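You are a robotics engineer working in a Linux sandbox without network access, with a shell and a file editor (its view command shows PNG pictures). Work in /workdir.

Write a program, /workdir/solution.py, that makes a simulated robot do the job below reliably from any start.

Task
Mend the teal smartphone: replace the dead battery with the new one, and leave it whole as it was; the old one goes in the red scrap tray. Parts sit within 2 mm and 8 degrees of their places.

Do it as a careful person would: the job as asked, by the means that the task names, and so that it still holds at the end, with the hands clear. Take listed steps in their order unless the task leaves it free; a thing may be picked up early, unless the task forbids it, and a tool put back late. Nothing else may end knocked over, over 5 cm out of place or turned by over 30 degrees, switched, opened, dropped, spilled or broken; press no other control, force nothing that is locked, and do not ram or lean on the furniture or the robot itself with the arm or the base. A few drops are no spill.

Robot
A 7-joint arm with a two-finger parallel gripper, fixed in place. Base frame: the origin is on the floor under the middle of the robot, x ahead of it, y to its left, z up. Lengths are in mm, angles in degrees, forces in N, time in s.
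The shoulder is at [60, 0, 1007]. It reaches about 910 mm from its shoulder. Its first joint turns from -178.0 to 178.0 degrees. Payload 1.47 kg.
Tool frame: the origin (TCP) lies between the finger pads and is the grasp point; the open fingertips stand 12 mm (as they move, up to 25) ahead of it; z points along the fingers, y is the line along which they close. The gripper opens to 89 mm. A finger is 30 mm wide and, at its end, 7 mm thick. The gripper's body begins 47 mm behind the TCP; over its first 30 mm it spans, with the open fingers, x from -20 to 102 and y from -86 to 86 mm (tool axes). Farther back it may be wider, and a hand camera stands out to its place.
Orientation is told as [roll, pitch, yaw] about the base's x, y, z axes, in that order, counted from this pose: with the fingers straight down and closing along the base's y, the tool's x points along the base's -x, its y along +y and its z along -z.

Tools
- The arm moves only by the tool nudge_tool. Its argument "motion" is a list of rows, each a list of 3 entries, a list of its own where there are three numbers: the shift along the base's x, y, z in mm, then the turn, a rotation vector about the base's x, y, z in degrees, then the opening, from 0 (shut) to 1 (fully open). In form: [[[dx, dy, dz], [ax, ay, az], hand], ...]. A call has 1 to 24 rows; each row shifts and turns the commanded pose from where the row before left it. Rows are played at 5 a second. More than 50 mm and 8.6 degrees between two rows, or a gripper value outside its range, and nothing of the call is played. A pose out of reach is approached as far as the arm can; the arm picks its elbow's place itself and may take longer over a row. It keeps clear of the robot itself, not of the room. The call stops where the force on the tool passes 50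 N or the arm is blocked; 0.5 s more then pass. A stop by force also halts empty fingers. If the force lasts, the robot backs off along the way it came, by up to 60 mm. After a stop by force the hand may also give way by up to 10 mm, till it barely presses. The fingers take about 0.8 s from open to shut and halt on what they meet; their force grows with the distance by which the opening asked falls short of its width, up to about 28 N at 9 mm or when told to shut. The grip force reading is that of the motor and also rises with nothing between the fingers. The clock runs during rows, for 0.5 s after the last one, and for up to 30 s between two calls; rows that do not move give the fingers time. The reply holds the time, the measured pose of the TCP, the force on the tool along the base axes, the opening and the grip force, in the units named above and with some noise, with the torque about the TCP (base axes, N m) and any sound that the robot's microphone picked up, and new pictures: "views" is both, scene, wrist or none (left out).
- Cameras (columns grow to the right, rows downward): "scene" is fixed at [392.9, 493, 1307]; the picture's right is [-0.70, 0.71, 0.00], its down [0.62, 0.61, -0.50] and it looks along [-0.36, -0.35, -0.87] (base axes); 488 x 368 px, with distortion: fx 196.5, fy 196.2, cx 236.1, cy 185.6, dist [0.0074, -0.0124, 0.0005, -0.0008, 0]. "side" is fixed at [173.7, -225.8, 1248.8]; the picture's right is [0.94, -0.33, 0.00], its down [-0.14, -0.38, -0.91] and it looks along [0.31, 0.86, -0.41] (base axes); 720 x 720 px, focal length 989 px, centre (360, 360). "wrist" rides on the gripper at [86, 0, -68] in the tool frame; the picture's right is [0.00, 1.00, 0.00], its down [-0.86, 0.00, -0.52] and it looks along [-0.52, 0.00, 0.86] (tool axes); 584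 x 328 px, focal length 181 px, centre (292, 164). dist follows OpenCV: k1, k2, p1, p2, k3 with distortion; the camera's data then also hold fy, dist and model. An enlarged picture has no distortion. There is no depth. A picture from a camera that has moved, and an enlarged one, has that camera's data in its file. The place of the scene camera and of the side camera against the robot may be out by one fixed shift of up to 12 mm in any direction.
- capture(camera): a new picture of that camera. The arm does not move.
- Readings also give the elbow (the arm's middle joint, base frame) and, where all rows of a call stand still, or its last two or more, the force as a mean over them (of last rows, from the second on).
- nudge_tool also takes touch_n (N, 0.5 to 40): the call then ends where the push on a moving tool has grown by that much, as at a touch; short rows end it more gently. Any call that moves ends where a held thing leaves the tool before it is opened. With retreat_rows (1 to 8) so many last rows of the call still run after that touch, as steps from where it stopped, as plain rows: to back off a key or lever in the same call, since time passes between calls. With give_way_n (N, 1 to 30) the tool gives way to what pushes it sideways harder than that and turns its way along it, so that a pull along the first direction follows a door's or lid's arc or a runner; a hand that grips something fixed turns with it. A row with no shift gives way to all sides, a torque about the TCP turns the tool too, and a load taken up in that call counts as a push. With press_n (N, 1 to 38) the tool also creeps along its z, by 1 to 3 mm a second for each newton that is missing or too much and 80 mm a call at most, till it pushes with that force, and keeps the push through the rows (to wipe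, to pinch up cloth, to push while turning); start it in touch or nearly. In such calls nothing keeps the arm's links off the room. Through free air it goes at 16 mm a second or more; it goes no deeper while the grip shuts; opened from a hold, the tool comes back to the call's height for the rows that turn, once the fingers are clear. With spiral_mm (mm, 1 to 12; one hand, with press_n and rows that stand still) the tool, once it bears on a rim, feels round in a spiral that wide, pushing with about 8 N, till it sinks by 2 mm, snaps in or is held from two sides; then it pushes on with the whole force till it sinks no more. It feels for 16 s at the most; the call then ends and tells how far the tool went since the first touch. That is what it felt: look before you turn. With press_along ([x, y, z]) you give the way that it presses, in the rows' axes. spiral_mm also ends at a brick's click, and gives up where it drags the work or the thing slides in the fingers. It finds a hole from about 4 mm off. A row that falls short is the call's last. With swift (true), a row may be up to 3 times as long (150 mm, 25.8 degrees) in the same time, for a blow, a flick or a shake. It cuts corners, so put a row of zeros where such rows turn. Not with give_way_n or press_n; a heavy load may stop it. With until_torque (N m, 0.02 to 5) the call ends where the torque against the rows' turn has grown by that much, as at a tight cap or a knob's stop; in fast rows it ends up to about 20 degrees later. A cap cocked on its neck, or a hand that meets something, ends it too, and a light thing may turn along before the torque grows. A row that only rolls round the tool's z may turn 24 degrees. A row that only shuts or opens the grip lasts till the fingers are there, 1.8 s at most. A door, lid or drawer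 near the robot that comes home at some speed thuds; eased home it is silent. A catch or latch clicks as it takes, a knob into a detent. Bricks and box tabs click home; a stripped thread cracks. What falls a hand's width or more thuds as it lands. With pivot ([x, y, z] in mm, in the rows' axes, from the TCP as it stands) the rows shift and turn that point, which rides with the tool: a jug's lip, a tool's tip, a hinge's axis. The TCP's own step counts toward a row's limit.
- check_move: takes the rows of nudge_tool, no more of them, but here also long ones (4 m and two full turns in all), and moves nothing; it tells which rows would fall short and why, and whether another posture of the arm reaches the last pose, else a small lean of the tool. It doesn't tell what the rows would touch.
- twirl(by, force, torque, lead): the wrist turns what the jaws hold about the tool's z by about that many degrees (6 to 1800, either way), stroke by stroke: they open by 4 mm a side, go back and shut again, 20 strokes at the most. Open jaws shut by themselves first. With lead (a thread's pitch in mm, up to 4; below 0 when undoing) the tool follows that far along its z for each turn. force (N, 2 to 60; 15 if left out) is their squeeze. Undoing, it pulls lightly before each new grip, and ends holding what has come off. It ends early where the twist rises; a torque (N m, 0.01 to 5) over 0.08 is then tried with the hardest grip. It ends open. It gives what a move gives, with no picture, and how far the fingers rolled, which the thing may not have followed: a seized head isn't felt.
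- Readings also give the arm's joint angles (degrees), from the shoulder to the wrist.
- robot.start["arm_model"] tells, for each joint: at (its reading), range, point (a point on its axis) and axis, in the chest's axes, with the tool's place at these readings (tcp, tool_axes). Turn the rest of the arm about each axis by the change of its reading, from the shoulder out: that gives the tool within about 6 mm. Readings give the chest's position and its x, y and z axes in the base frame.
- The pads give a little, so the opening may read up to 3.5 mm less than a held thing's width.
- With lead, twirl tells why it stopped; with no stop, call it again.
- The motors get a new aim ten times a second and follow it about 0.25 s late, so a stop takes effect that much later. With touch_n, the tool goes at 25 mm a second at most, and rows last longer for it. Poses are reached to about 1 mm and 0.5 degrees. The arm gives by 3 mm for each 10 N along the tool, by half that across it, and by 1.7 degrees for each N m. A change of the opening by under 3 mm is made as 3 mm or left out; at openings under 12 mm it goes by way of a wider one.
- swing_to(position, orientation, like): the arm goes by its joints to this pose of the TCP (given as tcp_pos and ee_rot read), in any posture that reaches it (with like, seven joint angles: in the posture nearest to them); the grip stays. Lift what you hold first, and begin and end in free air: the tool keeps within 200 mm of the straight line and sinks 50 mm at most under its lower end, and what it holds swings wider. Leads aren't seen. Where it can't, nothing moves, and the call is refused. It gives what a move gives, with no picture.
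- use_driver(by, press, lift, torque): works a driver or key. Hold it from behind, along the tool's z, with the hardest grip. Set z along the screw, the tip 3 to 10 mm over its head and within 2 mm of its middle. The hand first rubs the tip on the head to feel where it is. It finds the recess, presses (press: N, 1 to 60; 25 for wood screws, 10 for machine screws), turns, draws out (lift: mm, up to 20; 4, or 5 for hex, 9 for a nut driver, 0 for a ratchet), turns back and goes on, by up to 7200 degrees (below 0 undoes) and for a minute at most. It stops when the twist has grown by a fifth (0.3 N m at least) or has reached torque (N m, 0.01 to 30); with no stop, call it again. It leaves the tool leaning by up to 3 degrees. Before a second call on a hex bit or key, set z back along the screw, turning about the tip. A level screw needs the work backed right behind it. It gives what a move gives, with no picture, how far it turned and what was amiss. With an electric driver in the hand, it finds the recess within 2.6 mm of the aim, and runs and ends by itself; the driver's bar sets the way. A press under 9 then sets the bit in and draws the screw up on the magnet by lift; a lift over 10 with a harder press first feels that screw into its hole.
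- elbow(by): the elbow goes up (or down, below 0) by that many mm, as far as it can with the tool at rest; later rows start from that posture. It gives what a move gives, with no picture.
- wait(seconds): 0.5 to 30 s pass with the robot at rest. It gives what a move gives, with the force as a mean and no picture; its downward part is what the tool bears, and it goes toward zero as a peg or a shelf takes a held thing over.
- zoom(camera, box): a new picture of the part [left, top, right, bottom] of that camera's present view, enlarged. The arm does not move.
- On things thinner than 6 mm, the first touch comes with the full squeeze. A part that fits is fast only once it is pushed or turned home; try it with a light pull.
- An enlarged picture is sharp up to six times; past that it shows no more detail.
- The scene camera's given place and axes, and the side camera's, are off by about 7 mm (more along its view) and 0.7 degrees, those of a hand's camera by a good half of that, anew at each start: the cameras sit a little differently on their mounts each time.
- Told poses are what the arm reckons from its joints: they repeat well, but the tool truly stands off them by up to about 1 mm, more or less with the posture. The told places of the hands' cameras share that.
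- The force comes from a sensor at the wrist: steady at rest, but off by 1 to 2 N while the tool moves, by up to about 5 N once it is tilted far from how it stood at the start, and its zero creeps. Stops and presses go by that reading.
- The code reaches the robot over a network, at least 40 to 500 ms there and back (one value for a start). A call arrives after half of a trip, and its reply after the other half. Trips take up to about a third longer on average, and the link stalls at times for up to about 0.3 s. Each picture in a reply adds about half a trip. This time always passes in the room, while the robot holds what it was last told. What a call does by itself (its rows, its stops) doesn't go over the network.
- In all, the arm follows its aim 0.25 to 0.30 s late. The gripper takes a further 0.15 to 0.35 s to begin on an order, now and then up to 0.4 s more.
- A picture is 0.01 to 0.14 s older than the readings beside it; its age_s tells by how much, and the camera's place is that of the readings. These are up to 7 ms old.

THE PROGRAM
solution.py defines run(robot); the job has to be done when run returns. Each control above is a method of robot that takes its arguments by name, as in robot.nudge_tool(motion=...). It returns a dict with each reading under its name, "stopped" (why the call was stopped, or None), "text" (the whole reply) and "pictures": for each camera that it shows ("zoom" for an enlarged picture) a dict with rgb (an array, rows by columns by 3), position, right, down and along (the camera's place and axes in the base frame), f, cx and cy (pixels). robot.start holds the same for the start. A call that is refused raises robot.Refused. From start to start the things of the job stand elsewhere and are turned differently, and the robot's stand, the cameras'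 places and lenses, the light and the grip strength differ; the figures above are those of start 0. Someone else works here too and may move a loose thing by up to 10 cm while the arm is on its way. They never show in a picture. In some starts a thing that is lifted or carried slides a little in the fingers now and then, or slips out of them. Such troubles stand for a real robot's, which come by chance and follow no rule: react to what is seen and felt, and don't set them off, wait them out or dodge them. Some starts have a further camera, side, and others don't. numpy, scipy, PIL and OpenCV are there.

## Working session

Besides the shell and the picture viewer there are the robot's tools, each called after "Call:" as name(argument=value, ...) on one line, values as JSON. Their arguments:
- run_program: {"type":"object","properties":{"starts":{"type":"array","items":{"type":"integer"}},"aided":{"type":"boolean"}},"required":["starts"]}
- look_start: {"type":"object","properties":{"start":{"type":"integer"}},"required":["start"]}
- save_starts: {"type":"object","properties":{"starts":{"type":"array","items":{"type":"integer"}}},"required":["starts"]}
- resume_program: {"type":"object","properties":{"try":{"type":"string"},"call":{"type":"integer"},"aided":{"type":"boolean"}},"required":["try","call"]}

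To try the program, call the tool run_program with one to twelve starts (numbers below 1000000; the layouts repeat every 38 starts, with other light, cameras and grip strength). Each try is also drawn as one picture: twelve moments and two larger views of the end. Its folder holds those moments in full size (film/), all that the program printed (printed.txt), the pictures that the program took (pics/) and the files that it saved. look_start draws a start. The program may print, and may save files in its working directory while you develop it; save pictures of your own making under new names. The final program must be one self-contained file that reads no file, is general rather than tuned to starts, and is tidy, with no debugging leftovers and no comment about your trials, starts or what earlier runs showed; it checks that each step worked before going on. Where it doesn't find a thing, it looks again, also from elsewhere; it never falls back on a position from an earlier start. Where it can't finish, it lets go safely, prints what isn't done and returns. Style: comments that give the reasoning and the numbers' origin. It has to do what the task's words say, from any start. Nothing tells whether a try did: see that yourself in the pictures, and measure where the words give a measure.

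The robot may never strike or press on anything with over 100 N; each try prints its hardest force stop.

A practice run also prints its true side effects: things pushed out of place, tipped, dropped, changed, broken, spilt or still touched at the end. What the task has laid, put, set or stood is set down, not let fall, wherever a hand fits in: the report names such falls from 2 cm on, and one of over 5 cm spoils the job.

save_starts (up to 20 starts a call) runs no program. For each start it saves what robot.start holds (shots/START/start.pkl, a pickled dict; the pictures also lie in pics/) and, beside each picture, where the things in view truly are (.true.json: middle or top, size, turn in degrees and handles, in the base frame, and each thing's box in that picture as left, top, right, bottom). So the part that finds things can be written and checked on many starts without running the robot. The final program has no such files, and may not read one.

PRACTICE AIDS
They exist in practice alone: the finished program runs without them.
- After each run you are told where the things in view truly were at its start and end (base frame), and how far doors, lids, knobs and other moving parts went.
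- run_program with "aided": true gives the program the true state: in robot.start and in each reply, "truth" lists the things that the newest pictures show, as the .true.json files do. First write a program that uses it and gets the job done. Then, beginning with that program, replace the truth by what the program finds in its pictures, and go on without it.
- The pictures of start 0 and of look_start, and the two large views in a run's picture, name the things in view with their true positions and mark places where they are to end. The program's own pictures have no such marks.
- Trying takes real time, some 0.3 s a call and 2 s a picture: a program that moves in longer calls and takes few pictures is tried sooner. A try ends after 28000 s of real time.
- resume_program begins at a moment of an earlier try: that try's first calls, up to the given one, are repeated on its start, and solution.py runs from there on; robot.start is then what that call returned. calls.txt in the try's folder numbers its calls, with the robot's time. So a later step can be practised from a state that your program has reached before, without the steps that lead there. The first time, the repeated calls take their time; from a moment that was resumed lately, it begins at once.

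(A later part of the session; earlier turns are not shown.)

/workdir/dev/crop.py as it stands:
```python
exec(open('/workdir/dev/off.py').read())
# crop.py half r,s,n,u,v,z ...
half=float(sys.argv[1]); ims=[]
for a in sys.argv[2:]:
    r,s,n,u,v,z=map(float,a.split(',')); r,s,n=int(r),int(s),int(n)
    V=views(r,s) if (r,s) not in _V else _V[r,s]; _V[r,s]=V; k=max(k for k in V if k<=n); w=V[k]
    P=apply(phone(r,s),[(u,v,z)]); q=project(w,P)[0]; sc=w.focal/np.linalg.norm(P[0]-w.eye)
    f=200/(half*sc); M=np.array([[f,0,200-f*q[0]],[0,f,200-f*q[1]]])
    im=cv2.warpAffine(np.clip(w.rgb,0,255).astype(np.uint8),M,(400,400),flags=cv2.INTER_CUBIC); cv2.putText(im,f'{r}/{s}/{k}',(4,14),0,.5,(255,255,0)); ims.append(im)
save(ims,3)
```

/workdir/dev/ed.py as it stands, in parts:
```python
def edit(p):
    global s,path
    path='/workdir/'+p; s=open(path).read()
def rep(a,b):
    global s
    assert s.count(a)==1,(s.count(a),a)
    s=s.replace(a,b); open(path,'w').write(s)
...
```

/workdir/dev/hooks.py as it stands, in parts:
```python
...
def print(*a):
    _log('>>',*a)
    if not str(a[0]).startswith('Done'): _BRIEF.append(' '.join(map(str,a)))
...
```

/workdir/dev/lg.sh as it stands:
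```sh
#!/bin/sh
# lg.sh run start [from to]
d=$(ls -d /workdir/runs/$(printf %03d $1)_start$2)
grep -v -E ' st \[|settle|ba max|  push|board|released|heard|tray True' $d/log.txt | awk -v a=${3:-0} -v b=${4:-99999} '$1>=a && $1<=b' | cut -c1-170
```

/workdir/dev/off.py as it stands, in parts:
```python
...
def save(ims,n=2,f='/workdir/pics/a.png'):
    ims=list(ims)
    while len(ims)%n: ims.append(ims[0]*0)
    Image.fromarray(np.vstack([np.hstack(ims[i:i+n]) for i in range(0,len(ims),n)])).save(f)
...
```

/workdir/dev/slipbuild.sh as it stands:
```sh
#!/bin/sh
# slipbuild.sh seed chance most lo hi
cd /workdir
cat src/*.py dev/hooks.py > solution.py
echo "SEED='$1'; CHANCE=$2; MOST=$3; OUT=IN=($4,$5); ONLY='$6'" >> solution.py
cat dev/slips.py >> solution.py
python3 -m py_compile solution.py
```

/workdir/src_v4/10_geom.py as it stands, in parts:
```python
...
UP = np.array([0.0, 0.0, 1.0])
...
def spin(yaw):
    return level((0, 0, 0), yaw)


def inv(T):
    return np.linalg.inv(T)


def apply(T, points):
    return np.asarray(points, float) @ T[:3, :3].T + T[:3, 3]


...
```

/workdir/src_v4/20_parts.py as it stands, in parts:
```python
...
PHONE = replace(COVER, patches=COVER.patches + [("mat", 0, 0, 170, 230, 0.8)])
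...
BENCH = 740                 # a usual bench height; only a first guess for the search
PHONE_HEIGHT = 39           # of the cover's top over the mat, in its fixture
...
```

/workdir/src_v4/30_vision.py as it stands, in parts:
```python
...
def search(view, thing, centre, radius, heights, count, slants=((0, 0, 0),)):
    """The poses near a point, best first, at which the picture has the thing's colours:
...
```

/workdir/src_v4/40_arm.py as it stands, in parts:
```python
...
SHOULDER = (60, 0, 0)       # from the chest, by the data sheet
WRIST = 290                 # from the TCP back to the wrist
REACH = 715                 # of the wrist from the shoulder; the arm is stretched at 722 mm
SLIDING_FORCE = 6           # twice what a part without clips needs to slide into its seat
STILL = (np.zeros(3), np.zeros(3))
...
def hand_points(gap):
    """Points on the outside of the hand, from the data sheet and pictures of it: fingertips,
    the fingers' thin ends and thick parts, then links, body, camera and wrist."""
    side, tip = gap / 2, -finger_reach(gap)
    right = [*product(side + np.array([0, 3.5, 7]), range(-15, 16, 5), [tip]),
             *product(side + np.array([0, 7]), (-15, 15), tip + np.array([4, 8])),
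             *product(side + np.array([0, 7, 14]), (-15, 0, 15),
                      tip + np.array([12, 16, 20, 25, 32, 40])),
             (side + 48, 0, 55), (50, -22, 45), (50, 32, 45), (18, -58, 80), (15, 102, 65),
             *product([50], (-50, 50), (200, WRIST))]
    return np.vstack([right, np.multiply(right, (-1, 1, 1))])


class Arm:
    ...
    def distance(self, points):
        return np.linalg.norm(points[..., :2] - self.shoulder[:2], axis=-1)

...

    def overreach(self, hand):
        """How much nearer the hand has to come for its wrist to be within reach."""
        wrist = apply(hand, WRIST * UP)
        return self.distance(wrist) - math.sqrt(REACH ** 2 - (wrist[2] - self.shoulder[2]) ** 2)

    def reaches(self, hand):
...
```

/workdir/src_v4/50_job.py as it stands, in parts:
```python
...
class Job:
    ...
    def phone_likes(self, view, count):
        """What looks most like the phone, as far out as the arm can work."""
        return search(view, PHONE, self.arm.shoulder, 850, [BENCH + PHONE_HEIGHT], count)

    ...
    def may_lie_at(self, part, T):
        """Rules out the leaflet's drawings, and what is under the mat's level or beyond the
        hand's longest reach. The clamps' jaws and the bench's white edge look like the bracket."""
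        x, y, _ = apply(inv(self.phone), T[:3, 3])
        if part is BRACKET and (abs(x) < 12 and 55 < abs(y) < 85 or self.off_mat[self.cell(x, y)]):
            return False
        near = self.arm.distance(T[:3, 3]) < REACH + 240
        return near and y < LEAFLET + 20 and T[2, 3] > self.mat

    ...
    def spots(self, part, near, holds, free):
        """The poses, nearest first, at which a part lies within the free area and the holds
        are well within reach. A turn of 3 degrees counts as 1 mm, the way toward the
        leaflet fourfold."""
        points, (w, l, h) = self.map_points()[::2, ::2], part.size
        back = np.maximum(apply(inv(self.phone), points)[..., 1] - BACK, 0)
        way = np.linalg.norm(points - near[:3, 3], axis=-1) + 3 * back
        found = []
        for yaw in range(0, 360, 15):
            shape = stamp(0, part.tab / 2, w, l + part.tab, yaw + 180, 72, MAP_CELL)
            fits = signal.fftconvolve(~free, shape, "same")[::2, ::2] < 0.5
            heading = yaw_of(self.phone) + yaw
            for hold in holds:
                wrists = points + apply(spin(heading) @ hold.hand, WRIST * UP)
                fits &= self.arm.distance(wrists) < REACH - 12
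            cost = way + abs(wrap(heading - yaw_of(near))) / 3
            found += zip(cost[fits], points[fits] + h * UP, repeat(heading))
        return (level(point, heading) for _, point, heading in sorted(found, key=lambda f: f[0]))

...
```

```bash
cd /workdir && cat > /tmp/t4.py <<'EOF'
exec(open('/workdir/dev/ed.py').read())
edit('src/40_arm.py')
rep('''WRIST = 290                 # from the TCP back to the wrist
REACH = 715                 # of the wrist from the shoulder; the arm is stretched at 722 mm
''','''FARTHEST = 910              # of the TCP from the shoulder, by the data sheet
WRIST = 247                 # by the arm's model, the wrist is this far behind the TCP
WRIST_OFFSET = 76           # and this far beside the tool's axis
REACH = 640                 # of the wrist from the shoulder; the arm is stretched at 649 mm
''')
rep("(200, WRIST))]","(200, WRIST + 43))]")
rep('''    def overreach(self, hand):
        """How much nearer the hand has to come for its wrist to be within reach."""
        wrist = apply(hand, WRIST * UP)
        return self.distance(wrist) - math.sqrt(REACH ** 2 - (wrist[2] - self.shoulder[2]) ** 2)
''','''    def overreach(self, hand, shifts=0):
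        """How far the wrist is beyond its reach with the hand at a pose, or at shifts of it."""
        x, y, z = np.moveaxis(apply(inv(hand), self.shoulder - shifts), -1, 0)
        return np.hypot(np.hypot(x, y) - WRIST_OFFSET, z - WRIST) - REACH
''')
rep("(200, WRIST + 43))]","(200, 290))]")
edit('src/50_job.py')
rep("near = self.arm.distance(T[:3, 3]) < REACH + 240","near = self.arm.distance(T[:3, 3]) < FARTHEST")
rep("return search(view, PHONE, self.arm.shoulder, 850, [BENCH + PHONE_HEIGHT], count)","return search(view, PHONE, self.arm.shoulder, 850, [BENCH + PHONE_HEIGHT], count)")
rep('''                wrists = points + apply(spin(heading) @ hold.hand, WRIST * UP)
                fits &= self.arm.distance(wrists) < REACH - 12
''','''                fits &= self.arm.overreach(spin(heading) @ hold.hand, points) < -12
''')
EOF
python3 /tmp/t4.py && sh dev/build.sh && grep -n -E "capture|zoom" runs/040_start25/calls.txt | wc -l && python3 - <<'EOF'
from PIL import Image, ImageDraw
import glob
fs=sorted(glob.glob('/workdir/runs/040_start25/pics/*.png')); print(' '.join(f.split('/')[-1][:-4] for f in fs[-42:]))
EOF
```

```text
97
277_wrist 279_zoom 280_wrist 292_zoom 293_zoom 317_zoom 318_zoom 329_wrist 331_wrist 334_wrist 336_zoom 337_wrist 360_wrist 362_wrist 364_wrist 366_zoom 368_zoom 371_zoom 373_zoom 374_wrist 376_zoom 378_zoom 381_zoom 382_wrist 411_zoom 412_wrist 425_zoom 426_zoom 450_zoom 451_zoom 463_wrist 466_wrist 468_wrist 470_zoom 471_wrist 485_zoom 487_zoom 513_zoom 524_wrist 526_wrist 528_wrist 530_zoom
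```

```bash
cd /workdir && cat > dev/sheet.py <<'EOF'
import sys,glob
from PIL import Image, ImageDraw
run=sys.argv[1]; cols=3; w=440; ims=[]
for n in map(int,sys.argv[2:]):
    f=glob.glob(f'/workdir/runs/{run}/pics/{n:03d}_*.png')[0]
    im=Image.open(f).convert('RGB'); im=im.resize((w,int(w*im.height/im.width))); ImageDraw.Draw(im).text((4,4),f.split('/')[-1],fill=(255,255,0)); ims.append(im)
h=max(i.height for i in ims); S=Image.new('RGB',(w*cols,h*((len(ims)+cols-1)//cols)))
for k,i in enumerate(ims): S.paste(i,((k%cols)*w,(k//cols)*h))
S.save('/workdir/pics/a.png')
EOF
python3 dev/sheet.py 040_start25 329 337 360 366 374 382 411 412 425
```

```text
(no output)
```

View /workdir/pics/a.png

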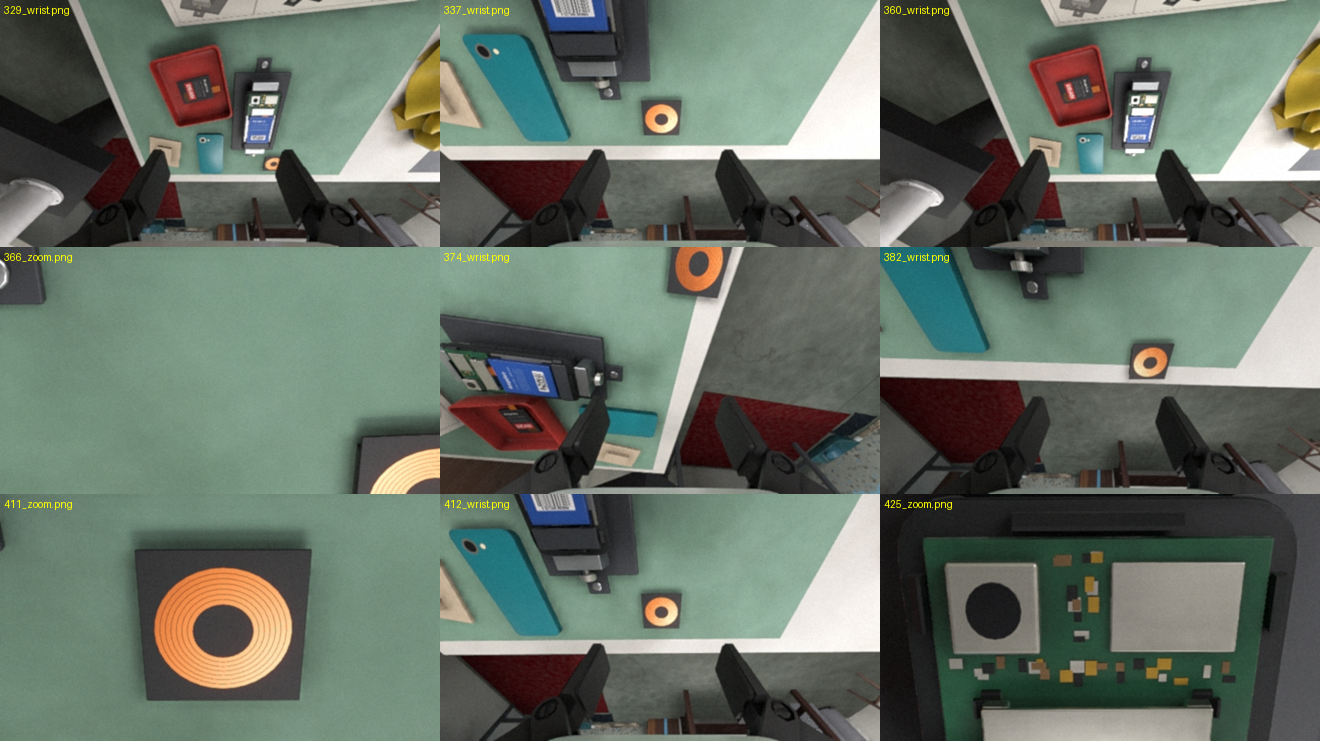

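```bash
cd /workdir && cat dev/slips.py && sh dev/slipbuild.sh r44 0.35 2 0.1 0.95 && tail -3 solution.py
```

```text
# ===== practice only: let go of parts on the way, to exercise the recovery =====
import random
_S={'left':None,'n':0,'hit':set()}
_take=Job.take
def _t(self,part):
    _S['left']=None; _take(self,part)
    rng=_S.setdefault('rng',random.Random(str(self.robot.start['joint angles'])+SEED))
    seated=np.linalg.norm((self.places[part]-self.seat(part))[:3,3])<5
    key=(part.name,_J['step'])
    if key not in _S['hit'] and _S['n']<MOST and any(w in part.name for w in ONLY.split(',')):
        _S['hit'].add(key)
        if rng.random()<CHANCE: _S['left']=rng.uniform(*(OUT if seated else IN))*(1.9 if part is COVER else 1); _S['way']='out' if seated else 'in'
Job.take=_t
_persist=Job.persist
def _ps(self,what,*a): _J['step']=what; return _persist(self,what,*a)
Job.persist=_ps
_play2=Arm.play
def _p2(self,steps,**o):
    if not(self.held and _S['left'] is not None and not o): return _play2(self,steps,**o) if sys._getframe(1).f_code.co_name!='push' else _pushlog(self,steps,**o)
    j=_J['job']; at=(self.hand@j.grip)[:3,3].copy(); seat=j.seat(self.held)[:2,3]
    for k,(d,w) in enumerate(steps):
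        for f in np.linspace(.1,1,10):
            r=np.linalg.norm((at+f*np.array(d))[:2]-seat)
            if (r>_S['left'] if _S['way']=='out' else r<_S['left']):
                _S['left']=None; _S['n']+=1; part=self.held
                _play2(self,list(steps[:k])+[(f*np.array(d),f*np.array(w))])
                _log('DROP',part.name,_S['way'],_rel(self.hand@j.grip).round()); _BRIEF.append(f'[drop {part.name[:7]} {_S["way"]} {r:.0f}]')
                j.robot.nudge_tool(motion=[[[0,0,0],[0,0,0],min(1,(self.width+8)/FULL_GAP)]]*3)
                return _play2(self,[STILL]*3)
        at+=d
    return _play2(self,steps,**o)
def _pushlog(self,steps,**o):
    r=_play2(self,steps,**o); j=_J['job']; _log('    push',_rel(self.hand@j.grip if self.held else self.hand)[[0,1,2,5]],'F',(self.force-self.tare)@j.phone[:3,:3]); return r
Arm.play=_p2
def _pushlog(self,steps,**o):
    r=_play2(self,steps,**o); j=_J['job']; _log('    push',_rel(self.hand@j.grip if self.held else self.hand)[[0,1,2,5]],'F',(self.force-self.tare)@j.phone[:3,:3]); return r
Arm.play=_p2
```

```bash
cd /workdir && sh dev/slipbuild.sh r44 0.3 2 25 110 && grep -n "^SEED" solution.py
```

```text
1561:SEED='r44'; CHANCE=0.3; MOST=2; OUT=IN=(25,110); ONLY=''
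```

Call:
run_program(starts=[58,59,60,61,62,63,64,65], aided=true)

```text
start 58: the program ran to its end; ended at 757 s after 550 calls; force stops 0; side effects: none; picture: runs/044_start58/film.png
truly, at the start (base frame, mm): new battery middle [276.0, 322.0, 754.0], turned 8.0 degrees; smartphone cover middle [318.0, 474.0, 775.0], turned 45.0 degrees; red scrap tray top [166.0, 407.0, 744.0], turned 45.0 degrees; battery rest middle [277.0, 316.0, 746.0], turned 8.0 degrees; scrap tray middle [166.0, 407.0, 752.0], turned 45.0 degrees
truly, at the end (base frame, mm): new battery middle [322.0, 470.0, 773.0], turned 45.0 degrees; smartphone cover middle [318.0, 474.0, 775.0], turned 45.0 degrees; dead battery middle [168.0, 408.0, 746.0], turned -45.0 degrees; red scrap tray top [166.0, 407.0, 744.0], turned 45.0 degrees; scrap tray middle [166.0, 407.0, 752.0], turned 45.0 degrees; battery rest middle [277.0, 316.0, 746.0], turned 8.0 degrees; smartphone leaflet middle [113.0, 626.0, 873.0], turned 41.0 degrees
[drop connect out 76] | the fingers do not close on it | [drop dead ba out 93] cpu 60

start 59: the program ran to its end; ended at 2203 s after 917 calls; force stops 0; side effects: none; picture: runs/044_start59/film.png
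truly, at the start (base frame, mm): new battery middle [349.0, 377.0, 754.0], turned 37.0 degrees; smartphone cover middle [424.0, 580.0, 775.0], turned 45.0 degrees; red scrap tray top [305.0, 527.0, 744.0], turned 135.0 degrees; battery rest middle [353.0, 371.0, 746.0], turned 37.0 degrees; scrap tray middle [305.0, 527.0, 752.0], turned 135.0 degrees
truly, at the end (base frame, mm): new battery middle [349.0, 377.0, 754.0], turned 37.0 degrees; coil plate middle [501.0, 493.0, 744.0], turned 53.0 degrees; connector bracket middle [375.0, 581.0, 763.0], turned 45.0 degrees; smartphone cover middle [430.0, 439.0, 744.0], turned 45.0 degrees; dead battery middle [428.0, 576.0, 773.0], turned 45.0 degrees; red scrap tray top [305.0, 527.0, 744.0], turned 135.0 degrees; battery rest middle [353.0, 371.0, 746.0], turned 37.0 degrees; scrap tray middle [305.0, 527.0, 752.0], turned 135.0 degrees
[drop coil pl out 70] | it slipped out of the fingers | the fingers do not close on it | the fingers do not get down beside it | Not done: take out the connector bracket; put the dead battery in the scrap tray; fit the new battery; refit the connector bracket; refit the coil plate; refit the cover; see that the dead battery is still in the tray cpu 446

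start 60: the program ran to its end; ended at 772 s after 559 calls; force stops 0; side effects: none; picture: runs/044_start60/film.png
truly, at the start (base frame, mm): new battery middle [353.0, 307.0, 754.0], turned 46.0 degrees; smartphone cover middle [389.0, 474.0, 775.0], turned 45.0 degrees; red scrap tray top [237.0, 407.0, 744.0], turned 45.0 degrees; door lever middle [-236.0, 432.0, 1021.0], turned to -0.0 degrees (shut 0.0, open 40.0); scrap tray middle [237.0, 407.0, 752.0], turned 45.0 degrees; smartphone leaflet middle [229.0, 708.0, 873.0], turned 44.0 degrees; battery rest middle [358.0, 302.0, 746.0], turned 46.0 degrees
truly, at the end (base frame, mm): new battery middle [393.0, 470.0, 773.0], turned 45.0 degrees; smartphone cover middle [389.0, 474.0, 775.0], turned 45.0 degrees; dead battery middle [235.0, 405.0, 746.0], turned -45.0 degrees; red scrap tray top [237.0, 407.0, 744.0], turned 45.0 degrees; scrap tray middle [237.0, 407.0, 752.0], turned 45.0 degrees; battery rest middle [358.0, 302.0, 746.0], turned 46.0 degrees; smartphone leaflet middle [229.0, 708.0, 873.0], turned 44.0 degrees
truly, parts that move: door lever turns from 0 (shut) to 40 (open) degrees: -0 at the start, -0 to -0 on the way, -0 at the end
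[drop dead ba out 88] | [drop connect in 90] | the fingers do not close on it cpu 65

start 61: the program ran to its end; ended at 669 s after 486 calls; force stops 0; side effects: none; picture: runs/044_start61/film.png
truly, at the start (base frame, mm): new battery middle [290.0, 254.0, 754.0], turned 83.0 degrees; smartphone cover middle [353.0, 438.0, 775.0], turned 45.0 degrees; red scrap tray top [233.0, 395.0, 744.0], turned -145.0 degrees; door lever middle [-271.0, 396.0, 1021.0], turned to -0.0 degrees (shut 0.0, open 40.0); smartphone leaflet middle [164.0, 607.0, 873.0], turned 47.0 degrees; scrap tray middle [233.0, 395.0, 752.0], turned -145.0 degrees
truly, at the end (base frame, mm): new battery middle [357.0, 435.0, 773.0], turned 45.0 degrees; smartphone cover middle [353.0, 438.0, 775.0], turned 45.0 degrees; dead battery middle [233.0, 394.0, 746.0], turned -55.0 degrees; red scrap tray top [233.0, 395.0, 744.0], turned -145.0 degrees; scrap tray middle [233.0, 395.0, 752.0], turned -145.0 degrees; battery rest middle [296.0, 253.0, 746.0], turned 83.0 degrees; smartphone leaflet middle [164.0, 607.0, 873.0], turned 47.0 degrees
truly, parts that move: door lever turns from 0 (shut) to 40 (open) degrees: -0 at the start, -0 to -0 on the way, -0 at the end
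[drop coil pl out 74] | [drop connect out 65] cpu 46

start 62: the program ran to its end; ended at 728 s after 506 calls; force stops 0; side effects: none; picture: runs/044_start62/film.png
truly, at the start (base frame, mm): new battery middle [496.0, 347.0, 754.0], turned 44.0 degrees; smartphone cover middle [495.0, 509.0, 775.0], turned 45.0 degrees; red scrap tray top [343.0, 442.0, 744.0], turned 45.0 degrees; battery rest middle [500.0, 342.0, 746.0], turned 44.0 degrees; scrap tray middle [343.0, 442.0, 752.0], turned 45.0 degrees
truly, at the end (base frame, mm): new battery middle [499.0, 505.0, 773.0], turned 45.0 degrees; smartphone cover middle [495.0, 509.0, 775.0], turned 45.0 degrees; dead battery middle [341.0, 440.0, 746.0], turned -45.0 degrees; red scrap tray top [343.0, 442.0, 744.0], turned 45.0 degrees; scrap tray middle [343.0, 442.0, 752.0], turned 45.0 degrees; battery rest middle [500.0, 342.0, 746.0], turned 44.0 degrees; smartphone leaflet middle [336.0, 686.0, 873.0], turned 42.0 degrees
[drop cover out 86] | [drop dead ba out 35] cpu 67

start 63: the program ran to its end; ended at 657 s after 420 calls; force stops 0; side effects: none; picture: runs/044_start63/film.png
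truly, at the start (base frame, mm): new battery middle [239.0, 408.0, 754.0], turned 31.0 degrees; smartphone cover middle [318.0, 615.0, 775.0], turned 45.0 degrees; red scrap tray top [196.0, 574.0, 744.0], turned -33.0 degrees; door lever middle [-307.0, 573.0, 1021.0], turned to -0.0 degrees (shut 0.0, open 40.0); door middle [-511.0, 369.0, 999.0], turned to 0.0 degrees (shut 0.0, open 100.0)
truly, at the end (base frame, mm): new battery middle [322.0, 612.0, 773.0], turned 45.0 degrees; smartphone cover middle [318.0, 615.0, 775.0], turned 45.0 degrees; dead battery middle [200.0, 578.0, 746.0], turned -32.0 degrees; red scrap tray top [196.0, 574.0, 744.0], turned -33.0 degrees; scrap tray middle [196.0, 574.0, 752.0], turned -33.0 degrees; battery rest middle [242.0, 402.0, 746.0], turned 31.0 degrees; smartphone leaflet middle [180.0, 847.0, 873.0], turned 50.0 degrees
truly, parts that move: door lever turns from 0 (shut) to 40 (open) degrees: -0 at the start, -0 to -0 on the way, -0 at the end; door turns from 0 (shut) to 100 (open) degrees: 0 at the start, 0 to 0 on the way, 0 at the end
 cpu 33

start 64: the program ran to its end; ended at 972 s after 562 calls; force stops 0; side effects: none; picture: runs/044_start64/film.png
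truly, at the start (base frame, mm): new battery middle [463.0, 385.0, 754.0], turned 40.0 degrees; smartphone cover middle [495.0, 509.0, 775.0], turned 45.0 degrees; red scrap tray top [343.0, 442.0, 744.0], turned 45.0 degrees; scrap tray middle [343.0, 442.0, 752.0], turned 45.0 degrees; door lever middle [-130.0, 467.0, 1021.0], turned to -0.0 degrees (shut 0.0, open 40.0); battery rest middle [467.0, 380.0, 746.0], turned 40.0 degrees; smartphone leaflet middle [329.0, 700.0, 873.0], turned 48.0 degrees
truly, at the end (base frame, mm): new battery middle [499.0, 505.0, 773.0], turned 45.0 degrees; smartphone cover middle [495.0, 509.0, 775.0], turned 45.0 degrees; dead battery middle [337.0, 444.0, 746.0], turned -41.0 degrees; red scrap tray top [339.0, 447.0, 744.0], turned 49.0 degrees; scrap tray middle [339.0, 447.0, 752.0], turned 49.0 degrees; battery rest middle [467.0, 380.0, 746.0], turned 40.0 degrees; smartphone leaflet middle [329.0, 700.0, 873.0], turned 48.0 degrees
truly, parts that move: door lever turns from 0 (shut) to 40 (open) degrees: -0 at the start, -0 to -0 on the way, -0 at the end
[drop dead ba out 72] | [drop cover in 146] cpu 225

start 65: the program ran to its end; ended at 812 s after 552 calls; force stops 0; side effects: none; picture: runs/044_start65/film.png
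truly, at the start (base frame, mm): new battery middle [429.0, 456.0, 754.0], turned 50.0 degrees; smartphone cover middle [389.0, 615.0, 775.0], turned 45.0 degrees; red scrap tray top [237.0, 548.0, 744.0], turned 45.0 degrees; scrap tray middle [237.0, 548.0, 752.0], turned 45.0 degrees; smartphone leaflet middle [162.0, 771.0, 873.0], turned 48.0 degrees; door lever middle [-236.0, 573.0, 1021.0], turned to -0.0 degrees (shut 0.0, open 40.0); battery rest middle [434.0, 451.0, 746.0], turned 50.0 degrees
truly, at the end (base frame, mm): new battery middle [393.0, 611.0, 773.0], turned 45.0 degrees; smartphone cover middle [389.0, 615.0, 775.0], turned 45.0 degrees; dead battery middle [236.0, 547.0, 746.0], turned -47.0 degrees; red scrap tray top [235.0, 546.0, 744.0], turned 43.0 degrees; scrap tray middle [235.0, 546.0, 752.0], turned 43.0 degrees; smartphone leaflet middle [162.0, 771.0, 873.0], turned 48.0 degrees; battery rest middle [434.0, 451.0, 746.0], turned 50.0 degrees
truly, parts that move: door lever turns from 0 (shut) to 40 (open) degrees: -0 at the start, -0 to -0 on the way, -0 at the end
[drop coil pl out 81] | [drop dead ba out 40] | the fingers do not get down beside it cpu 74
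```

```bash
cd /workdir && sh dev/lg.sh 44 59 | awk '$1>150' | head -90
```

```text
   168 #106 sight coil plate [  -7.1 -116.2  -31.8    4.3   -0.     7.7] q0.86 m0.81  n 295 T[-7, -116, -35] y8 t4
   176 #108 measure coil plate [  -6.6 -117.5  -33.     0.     0.     7.7] q0.59 n 2 T[-7, -116, -35] y8 t4
   176 #109 >> Done: take out the coil plate
   188 #117 measure connector bracket [-0.6 26.9 -1.8 -0.  -0.  -0.2] q0.92 n 2 T[-1, 27, -4] y0 t0
   212 #134   shut 37 37.2 [-0.28  0.23  0.11]
   214 #135   shut 0 36.0 [0.03 0.67 0.22]
   216 #136 picked connector bracket [ 0.34 -0.1  -0.96 -0.2  -0.17 -0.16] 36.0
   216 #136 spot for connector bracket [ 76.    4.  -34.5  -0.   -0.  -90. ]
   219 #138 STOP stopped in row 6: the held thing left the tool; the commanded pose is now the measured one
   221 #139 >> Setback (take out the connector bracket): it slipped out of the fingers
   245 #153 sight connector bracket [-11.   32.5   0.1   0.   -0.   -8.6] q0.74 m0.61  n 197 T[-12, 33, -2] y-7 t5
   253 #156 measure connector bracket [-11.1  32.4   0.1   0.   -0.   -9.1] q0.84 n 2 T[-12, 33, -2] y-7 t5
   262 #162   shut 37 37.2 [-0.36 -0.16  0.39]
   264 #163 STOP stopped in row 1: the held thing left the tool; the commanded pose is now the measured one
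   264 #163   shut 0 0.0 [-0.25 -0.1   0.9 ]
   266 #164   shut 45.0 45.3 [-0.36 -0.07  0.78]
   266 #164 >> Setback (take out the connector bracket): the fingers do not close on it
   281 #175 measure connector bracket [-8.5 35.2  0.1  0.  -0.  -3.4] q0.29 n 2 T[-35, 36, -16] y0 t51
   295 #181 sight connector bracket [-15.3  68.8 -16.8   4.4 -41.6  -2.9] q0.39 m0.39  n 146 T[-35, 36, -16] y0 t51
   319 #191 sight connector bracket none at [-16.  74. -35.] n 144 T[-35, 36, -16] y0 t51
   338 #197 sight connector bracket [ 15.  -66.8   2.  -36.7  41.2  85.3] q0.33 m0.26 DOWN n 146 T[-35, 36, -16] y0 t51
   373 #209 sight connector bracket [-201.2 -114.7  -30.4  -17.3  -32.9   -3.9] q0.53 m0.46  n 278 T[-35, 36, -16] y0 t51
   397 #217 sight connector bracket [  8.6  47.6  -7.9  -9.7 -45.3   4. ] q0.44 m0.41  n 147 T[-35, 36, -16] y0 t51
   423 #226 sight connector bracket none at [-257.   81.   -2.] n 144 T[-35, 36, -16] y0 t51
   447 #235 sight connector bracket none at [-249.    3.  -19.] n 144 T[-35, 36, -16] y0 t51
   474 #243 sight connector bracket none at [-249.  -28.  -19.] n 144 T[-35, 36, -16] y0 t51
   499 #251 sight connector bracket [-259.9  -22.6   19.8   37.1   39.    83.7] q0.54 m0.44  n 145 T[-35, 36, -16] y0 t51
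   511 #256 measure connector bracket [-260.8  -22.5   20.7  -39.1   37.1  -84.5] q0.00 n 2 T[-35, 36, -16] y0 t51
   531 #269   shut 37 36.9 [-0.76 -0.51 -0.42]
   533 #270   shut 0 0.0 [-0.7  -0.39 -0.36]
   535 #271   shut 45.0 45.6 [-0.65 -0.39 -0.36]
   535 #271 >> Setback (take out the connector bracket): the fingers do not close on it
   556 #283 measure connector bracket [-260.1  -22.6   20.   -39.1   37.1  -84.4] q0.00 n 2 T[-35, 36, -16] y0 t51
   583 #293 sight connector bracket none at [-260.  -23.   20.] n 216 T[-35, 36, -16] y0 t51
   611 #304 sight connector bracket [ 10.8  48.4  -1.9  -2.3 -45.5   3.3] q0.43 m0.39  n 147 T[-35, 36, -16] y0 t51
   628 #310 sight connector bracket none at [ 35.  82. -35.] n 144 T[-35, 36, -16] y0 t51
   654 #319 sight connector bracket none at [-43.  31.  -2.] n 216 T[-35, 36, -16] y0 t51
   673 #325 sight connector bracket none at [-18.  37. -19.] n 144 T[-35, 36, -16] y0 t51
   705 #338 sight connector bracket [-200.6 -115.9  -35.8  -18.1   40.9  -11.5] q0.55 m0.45  n 273 T[-35, 36, -16] y0 t51
   729 #346 sight connector bracket [ 14.3  50.4   5.3 -10.  -40.7   5.2] q0.42 m0.38  n 155 T[-35, 36, -16] y0 t51
   751 #353 sight connector bracket none at [-255.   83.   -2.] n 144 T[-35, 36, -16] y0 t51
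   771 #360 sight connector bracket none at [-255.   44.   -2.] n 144 T[-35, 36, -16] y0 t51
   799 #370 sight connector bracket [-260.4   30.8   19.3   35.5   38.9   83.6] q0.58 m0.49  n 145 T[-35, 36, -16] y0 t51
   826 #380 sight connector bracket none at [  0. -54. -35.] n 144 T[-35, 36, -16] y0 t51
   847 #387 sight connector bracket [-260.3   -0.3   19.    36.    38.9   83.6] q0.59 m0.49  n 145 T[-35, 36, -16] y0 t51
   860 #393 measure connector bracket [-261.1   -0.3   19.8  -39.1   36.   -84.9] q0.00 n 2 T[-35, 36, -16] y0 t51
   885 #411   shut 37 36.9 [-0.39 -0.75 -0.13]
   887 #412   shut 0 0.0 [-0.53 -0.66 -0.05]
   889 #413   shut 45.0 45.3 [-0.55 -0.66 -0.02]
   889 #413 >> Setback (take out the connector bracket): the fingers do not close on it
   908 #424 measure connector bracket [-261.2   -0.3   20.   -39.1   36.   -85. ] q0.00 n 2 T[-35, 36, -16] y0 t51
   935 #434 sight connector bracket none at [-260.   -0.   19.] n 216 T[-35, 36, -16] y0 t51
   970 #448 sight connector bracket [  8.8  47.4  -9.2  -7.4 -51.2   3.2] q0.43 m0.39  n 218 T[-35, 36, -16] y0 t51
   989 #454 sight connector bracket [-16.1  68.5 -19.7   3.5 -45.1  -2.8] q0.34 m0.34  n 146 T[-35, 36, -16] y0 t51
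  1022 #466 sight connector bracket [-199.5 -115.1  -28.9   -6.6   40.1  -10.7] q0.54 m0.45  n 273 T[-35, 36, -16] y0 t51
  1055 #477 sight connector bracket none at [ 13.  60. -35.] n 216 T[-35, 36, -16] y0 t51
  1082 #487 sight connector bracket none at [-257.   81.   -2.] n 144 T[-35, 36, -16] y0 t51
  1107 #495 sight connector bracket none at [-257.   22.   -2.] n 144 T[-35, 36, -16] y0 t51
  1134 #504 sight connector bracket [-260.3   30.    18.4   36.1   38.8   83.8] q0.55 m0.47  n 145 T[-35, 36, -16] y0 t51
  1168 #515 sight connector bracket none at [-233.  -28.   -2.] n 216 T[-35, 36, -16] y0 t51
  1194 #524 sight connector bracket none at [-236.  129.   -2.] n 144 T[-35, 36, -16] y0 t51
  1206 #528 measure connector bracket [-260.3   30.    18.4  -38.9   36.2  -84.6] q0.00 n 2 T[-35, 36, -16] y0 t51
  1226 #542   shut 37 37.2 [-0.49 -1.8   0.2 ]
  1228 #543   shut 0 0.0 [-0.47 -1.82  0.24]
  1230 #544   shut 45.0 45.0 [-0.49 -1.78  0.24]
  1230 #544 >> Setback (take out the connector bracket): the fingers do not close on it
  1249 #555 measure connector bracket [-261.1   30.    19.3  -38.9   36.2  -84.8] q0.00 n 2 T[-35, 36, -16] y0 t51
  1276 #565 sight connector bracket none at [-260.   30.   18.] n 216 T[-35, 36, -16] y0 t51
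  1293 #572 sight connector bracket [-14.3  67.7 -11.6   4.9  -2.9  -0.3] q0.38 m0.36  n 151 T[-35, 36, -16] y0 t51
  1326 #585 sight connector bracket [ 15.5  58.1 -35.   15.6  40.2  10. ] q0.40 m0.37  n 218 T[-35, 36, -16] y0 t51
  1349 #593 sight connector bracket [ 14.5  46.9   7.6   3.4 -40.5  -2.8] q0.38 m0.36  n 149 T[-35, 36, -16] y0 t51
  1376 #603 sight connector bracket none at [-252. -110.  -19.] n 144 T[-35, 36, -16] y0 t51
  1406 #615 sight connector bracket none at [-15. -39. -35.] n 144 T[-35, 36, -16] y0 t51
  1430 #623 sight connector bracket [  9.3  48.4  -3.3 -11.9 -45.    5.2] q0.45 m0.40  n 154 T[-35, 36, -16] y0 t51
  1453 #630 sight connector bracket none at [-255.   83.   -2.] n 144 T[-35, 36, -16] y0 t51
  1478 #639 sight connector bracket [-259.3   32.6   22.2   37.9   39.4   83.5] q0.62 m0.51  n 145 T[-35, 36, -16] y0 t51
  1504 #647 sight connector bracket [-259.9    3.1   18.8   35.9   39.    83.6] q0.58 m0.49  n 145 T[-35, 36, -16] y0 t51
  1532 #656 sight connector bracket none at [-238.   92.   -2.] n 144 T[-35, 36, -16] y0 t51
  1543 #659 measure connector bracket [-260.3   32.6   23.3  -39.5   37.9  -84.3] q0.00 n 2 T[-35, 36, -16] y0 t51
  1543 #660 HOLD connector bracket turn 0 [-16.  60.] cost 5.2 slope 11
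  1566 #674 straddle [ 0.18 -0.46 -2.59  0.11  0.07  0.07] F [-0.5 -0.6  0.6]
  1567 #675   shut 37 36.3 [-0.41 -0.65  0.75]
  1569 #676   shut 0 0.0 [-0.39 -0.66  0.78]
  1571 #677   shut 45.0 45.6 [-0.37 -0.69  0.77]
  1571 #677 >> Setback (take out the connector bracket): the fingers do not close on it
  1590 #688 measure connector bracket [-259.7   32.6   22.6  -39.4   37.9  -84.2] q0.00 n 2 T[-35, 36, -16] y0 t51
  1618 #698 sight connector bracket none at [-259.   33.   22.] n 216 T[-35, 36, -16] y0 t51
  1652 #710 sight connector bracket [-14.5  68.8 -15.6   4.5 -55.8  -6.2] q0.22 m0.14 DOWN n 217 T[-35, 36, -16] y0 t51
  1674 #718 sight connector bracket [-15.1  68.3 -18.4   4.2 -44.4  -1.7] q0.34 m0.34  n 146 T[-35, 36, -16] y0 t51
  1704 #729 sight connector bracket [-200.5 -112.    -8.7   -6.5  -44.2   -5.3] q0.58 m0.46  n 286 T[-35, 36, -16] y0 t51
```

```bash
cd /workdir && ls runs/044_start59/pics | grep png | tr '\n' ' ' | cut -c1-900; cat dev/off.py | head -40; python3 dev/crop.py 45 44,59,156,-11,33,0 44,59,170,-30,36,-10 44,59,175,-30,36,-10 44,59,181,-30,36,-10 44,59,319,-35,36,-16 44,59,316,-35,36,-16
```

```text
000_scene.png 000_side.png 000_wrist.png 002_wrist.png 003_zoom.png 007_wrist.png 009_zoom.png 012_zoom.png 015_zoom.png 017_zoom.png 020_zoom.png 033_wrist.png 035_wrist.png 038_wrist.png 040_zoom.png 069_zoom.png 080_zoom.png 083_wrist.png 085_wrist.png 087_wrist.png 090_zoom.png 119_wrist.png 121_wrist.png 124_wrist.png 126_zoom.png 128_zoom.png 131_zoom.png 134_zoom.png 135_wrist.png 137_wrist.png 139_wrist.png 141_wrist.png 144_zoom.png 174_wrist.png 176_wrist.png 179_wrist.png 181_zoom.png 184_zoom.png 188_zoom.png 189_wrist.png 202_wrist.png 204_wrist.png 206_wrist.png 209_zoom.png 212_zoom.png 215_zoom.png 216_wrist.png 221_wrist.png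 223_zoom.png 227_zoom.png 230_zoom.png 234_zoom.png 237_wrist.png 240_zoom.png 243_zoom.png 248_zoom.png 251_wrist.png 253_zoom.png 257_zoom.png 261_wrist.png 264_zoom.png 267_zoom.png 270_wrist.png 272_zoom.png 277_zoom.png 281_zoom.png 286_zoom.png
import sys,time,json,pickle,glob
from PIL import Image
for f in ('10_geom','20_parts','30_vision','40_arm','45_holds','50_job'): exec(open(f'/workdir/src/{f}.py').read())
np.set_printoptions(precision=2, suppress=True, linewidth=200)
def rundir(r,s=None): return sorted(glob.glob(f'/workdir/runs/{r:03d}_start{"*" if s is None else s}'))[0]
def views(r,s=None):
    d=rundir(r,s); out={}
    fs=[f for f in sorted(glob.glob(d+'/pics/*.png'),key=lambda f:int(f.split('/')[-1].split('_')[0])) if '/000_' not in f and 'scene' not in f and 'side' not in f]
    for f,(n,hand,at,gains) in zip(fs,pickle.load(open(d+'/views.pkl','rb'))):
        f=[f]
        c=json.load(open(f[0].replace('.png','.json'))); c['rgb']=np.array(Image.open(f[0]).convert('RGB'))
        v=View(c,at,gains); v.hand=hand; v.file=f[0]; out[n]=v
    return out
def phone(r,s=None):
    l=[l for l in open(rundir(r,s)+'/log.txt') if ' calib [' in l][-1]
    x=[float(a) for a in l.split('[')[1].split(']')[0].split()]
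    return level(x[:3],x[5])
def project(v,P):
    p=apply(inv(v.pose),P); return p[:,:2]/p[:,2:]*v.focal+v.centre
def draw(v,edges,T,scale=1,reach=1.5,gain=1):
    im=cv2.resize(np.clip(v.rgb*gain,0,255).astype(np.uint8),None,fx=scale,fy=scale)
    p,m,al,_=silhouette(edges,T,v.eye); px=np.linalg.norm(p-v.eye,axis=1).mean()/v.focal
    off,st=match(v,p,m,al,edges[:,7:],reach,px)
    for q,q2,o,s in zip(project(v,p)*scale,project(v,p+off[:,None]*m)*scale,off,st):
        ok=s>7 and abs(o)<max(.3,px)
        cv2.circle(im,(int(q[0]),int(q[1])),1,(0,255,0) if ok else (255,0,255),-1)
        if not ok and s>7: cv2.circle(im,(int(q2[0]),int(q2[1])),1,(255,255,0),-1)
    return im,off,st
def save(ims,n=2,f='/workdir/pics/a.png'):
    ims=list(ims)
    while len(ims)%n: ims.append(ims[0]*0)
    Image.fromarray(np.vstack([np.hstack(ims[i:i+n]) for i in range(0,len(ims),n)])).save(f)
def sides(v,T,e,reach):
    p,m,al,_=silhouette(e,T,v.eye); px=np.linalg.norm(p-v.eye,axis=1).mean()/v.focal
    off,st=match(v,p,m,al,e[:,7:],reach,px); out=(e[:,3:5]@T[:3,:2].T); off=off/(m*out).sum(1)
    r=[]
    for n in ((-1,0),(1,0),(0,1),(0,-1)):
        k=(e[:,3]==n[0])&(e[:,4]==n[1])
        if k.any(): r.append(f'{np.median((e[k,:2]@np.abs(n))+off[k]*sum(n)):6.2f}({np.median(st[k]):3.0f})')
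    return ' '.join(r)
```

View /workdir/pics/a.png

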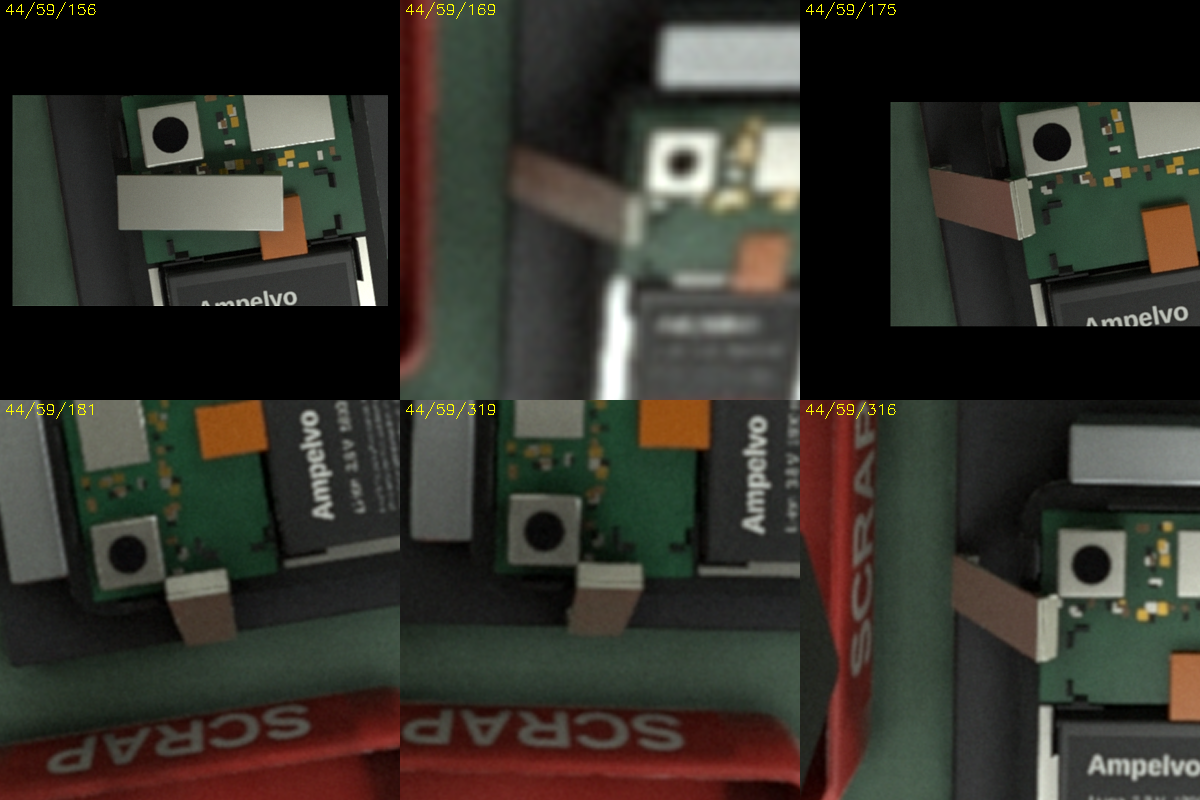

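```bash
cd /workdir && awk '$1>=240 && $1<=270' runs/044_start59/log.txt | cut -c1-200; sed -n 157,164p runs/044_start59/joints.txt >/dev/null; grep -E "^(15[7-9]|16[0-4]) " runs/044_start59/joints.txt | cut -c1-120; echo; for r in runs/0{3[0-9],44}_start*; do [ -f $r/log.txt ] && grep -H -E "sight connector bracket \[.*T\[" $r/log.txt | awk -F'T\\[' '{split($2,a,/[], ]+/); if (a[3]>-30) print $0}' | head -2 | cut -c6-190; done
```

```text
   245 #153 sight connector bracket [-11.   32.5   0.1   0.   -0.   -8.6] q0.74 m0.61  n 197 T[-12, 33, -2] y-7 t5
   253 #156 measure connector bracket [-11.1  32.4   0.1   0.   -0.   -9.1] q0.84 n 2 T[-12, 33, -2] y-7 t5
   259 #160   settle [ 0.3  -0.39 -0.28 -0.22  0.06  0.04] F [-0.3  0.   0.4]
   261 #161   settle [-0.33  0.24  0.16 -0.22  0.06  0.04] F [-0.3 -0.2  0.4]
   262 #162   shut 37 37.2 [-0.36 -0.16  0.39]
   264 #163 STOP stopped in row 1: the held thing left the tool; the commanded pose is now the measured one
   264 #163   shut 0 0.0 [-0.25 -0.1   0.9 ]
   266 #164   shut 45.0 45.3 [-0.36 -0.07  0.78]
   266 #164 >> Setback (take out the connector bracket): the fingers do not close on it
158 nudge_tool [394.3, 595.9, 828.8] [-0.2, 29.7, -53.7] [47.5, 45.5, 8.1, 79.4, 29.9, 50.6, -91.9] [219.8, 186.1, 1175.
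159 nudge_tool [393.0, 596.4, 829.8] [0.1, 30.4, -54.5] [47.3, 44.9, 8.5, 80.8, 30.9, 49.3, -92.0] [220.0, 184.0, 1177.8
160 nudge_tool [393.9, 596.0, 810.9] [0.0, 29.8, -54.3] [47.3, 46.8, 8.6, 80.5, 30.5, 48.0, -92.6] [223.0, 188.1, 1170.0
161 nudge_tool [393.2, 595.9, 805.2] [0.0, 29.8, -54.3] [47.3, 47.2, 8.7, 80.7, 30.6, 47.4, -92.9] [223.9, 188.9, 1168.0
162 nudge_tool [393.3, 595.8, 805.3] [0.0, 29.8, -54.3] [47.3, 47.2, 8.7, 80.7, 30.6, 47.4, -92.9] [223.9, 188.9, 1168.0
163 nudge_tool [393.5, 595.9, 806.0] [0.1, 29.8, -54.3] [47.3, 47.2, 8.7, 80.7, 30.6, 47.4, -92.9] [223.9, 188.9, 1168.0
164 nudge_tool [393.6, 595.9, 805.6] [0.0, 29.8, -54.3] [47.3, 47.2, 8.7, 80.6, 30.6, 47.5, -92.9] [223.9, 188.9, 1168.0

031_start0/log.txt:   138 #96  sight connector bracket [-0.4  26.78 -1.78 -0.01  0.    0.1 ] q0.95  n 2 T[-1, 28, -5] y0 t0
031_start0/log.txt:   369 #247 sight connector bracket [ 0.08 26.59 -1.77 -0.01  0.   -0.11] q0.95  n 2 T[-1, 28, -5] y0 t0
031_start14/log.txt:   117 #98  sight connector bracket [-0.31 26.54 -1.78  0.    0.   -0.05] q0.89  n 2 T[0, 26, -4] y0 t0
031_start14/log.txt:   356 #283 sight connector bracket [ 0.14 26.34 -1.78  0.    0.   -0.22] q0.89  n 2 T[0, 26, -4] y0 t0
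031_start3/log.txt:   130 #106 sight connector bracket [-0.56 26.8  -1.78 -0.01  0.    0.15] q0.92  n 2 T[0, 27, -3] y0 t0
031_start3/log.txt:   428 #314 sight connector bracket [-0.39 26.8  -1.77 -0.01 -0.   -0.15] q0.92  n 2 T[0, 27, -3] y0 t0
031_start8/log.txt:   143 #99  sight connector bracket [-0.09 27.16 -1.78 -0.   -0.    0.03] q0.92  n 2 T[0, 27, -4] y0 t0
031_start8/log.txt:   504 #308 sight connector bracket [ 0.4  26.78 -1.79 -0.   -0.    0.05] q0.92  n 2 T[0, 27, -4] y0 t0
032_start1/log.txt:   544 #311 sight connector bracket [-0.46 26.76 -1.78 -0.01  0.    0.03] q0.92  n 2 T[-1, 27, -4] y0 t0
032_start14/log.txt:   152 #131 sight connector bracket [-0.44 27.31 -0.1   0.01  0.    0.55] q0.92  n 10 T[-1, 26, -3] y1 t0
032_start17/log.txt:   160 #130 sight connector bracket [-0.16 26.85 -1.78 -0.   -0.   -0.11] q0.92  n 2 T[0, 27, -4] y0 t0
032_start17/log.txt:   203 #160 sight connector bracket [   9.64  -40.49  -34.5    -0.     -0.   -115.76] q0.00  n 38 T[9, -40, -1] y-115 t1
032_start18/log.txt:   165 #135 sight connector bracket [-0.05 27.03 -1.78 -0.01 -0.    0.03] q0.95  n 2 T[0, 28, -4] y0 t0
032_start2/log.txt:   162 #133 sight connector bracket [ 0.02 26.82 -1.78  0.   -0.   -0.01] q0.92  n 2 T[0, 27, -4] y0 t0
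032_start2/log.txt:   540 #421 sight connector bracket [-0.09 27.08 -1.79  0.01 -0.    0.04] q0.92  n 2 T[0, 27, -4] y0 t0
032_start5/log.txt:   301 #197 sight connector bracket [-0.15 26.53 -1.79  0.01 -0.   -0.25] q0.92  n 2 T[-1, 27, -4] y0 t0
033_start17/log.txt:  1137 #627 sight connector bracket [ -2.5  67.6 -13.1  -1.7   6.4   1.4] q0.58 m0.48  n 138 T[-38, 28, -29] y-92 t0
033_start17/log.txt:  1158 #637 sight connector bracket [-38.7  27.7 -25.7  -0.    0.   87.6] q1.00 m1.00  n 110 T[-38, 28, -29] y-92 t0
033_start5/log.txt:  1007 #544 sight connector bracket [ 46.3  26.4 -25.9  -0.    0.   72.6] q1.00 m0.99  n 108 T[46, 27, -29] y-107 t0
033_start5/log.txt:  1058 #577 sight connector bracket [ 46.   25.5 -25.8  -0.    0.   73.9] q1.00 m1.00  n 108 T[46, 25, -29] y-106 t0
034_start1/log.txt:   508 #344 sight connector bracket [ 40.3  27.9 -25.5   0.    0.  105.7] q1.00 m0.74  n 215 T[40, 28, -29] y-74 t0
035_start47/log.txt:   321 #198 sight connector bracket [-15.2 -12.7   1.9   0.    0.  104.9] q0.85 m0.68  n 210 T[-16, -12, -1] y-75 t0
035_start47/log.txt:   752 #439 sight connector bracket [-21.1 -20.    0.  -10.2   3.2 120.9] q0.94 m0.66  n 198 T[-21, -20, -3] y-59 t11
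035_start49/log.txt:   398 #227 sight connector bracket [-273.7   42.9   -5.3    0.    -0.    90.4] q0.30 m0.37  n 322 T[-33, 38, -14] y-37 t56
035_start49/log.txt:   429 #239 sight connector bracket [-279.4   50.3   -3.     0.     0.    90.1] q0.45 m0.45  n 301 T[-33, 38, -14] y-37 t56
037_start40/log.txt:   218 #152 sight connector bracket [-21.3  13.1  -1.9   0.   -0.   89.2] q0.76 m0.63  n 347 T[-20, 12, -2] y-90 t16
037_start40/log.txt:   499 #344 sight connector bracket [ -7.5 -29.2 -15.2  -0.    0.   -0.1] q0.59 m0.51  n 278 T[-20, 9, -2] y-92 t5
037_start46/log.txt:   436 #291 sight connector bracket [-46.3  12.3 -26.4  -0.    0.   85.7] q1.00 m0.75  n 217 T[-47, 13, -29] y-94 t0
037_start49/log.txt:   203 #136 sight connector bracket [-0.  31.6 -0.2 -0.   0.  87.7] q0.69 m0.59  n 170 T[0, 31, -2] y-92 t5
037_start49/log.txt:   476 #308 sight connector bracket [ 5.1  3.6  0.8 -0.   0.  88.6] q0.78 m0.64  n 292 T[5, 4, -1] y-91 t1
037_start53/log.txt:   180 #132 sight connector bracket [ 42.7 -20.5 -26.5  -0.    0.   85.6] q1.00 m1.00 DOWN n 216 T[43, -21, -29] y-94 t180
037_start57/log.txt:   469 #284 sight connector bracket [ 36.7  27.1 -25.9  -0.   -0.   95.2] q0.89 m0.70  n 209 T[36, 27, -29] y-84 t0
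044_start58/log.txt:   174 #133 sight connector bracket [ 16.  -49.8   1.7   0.   -0.   88.9] q0.71 m0.60  n 162 T[16, -50, -3] y-92 t9
044_start58/log.txt:   231 #168 sight connector bracket [ 16.3 -65.9  -3.8  17.9 -14.4  87.8] q1.00 m0.70  n 205 T[16, -64, -6] y-92 t21
044_start59/log.txt:   245 #153 sight connector bracket [-11.   32.5   0.1   0.   -0.   -8.6] q0.74 m0.61  n 197 T[-12, 33, -2] y-7 t5
044_start59/log.txt:   295 #181 sight connector bracket [-15.3  68.8 -16.8   4.4 -41.6  -2.9] q0.39 m0.39  n 146 T[-35, 36, -16] y0 t51
```

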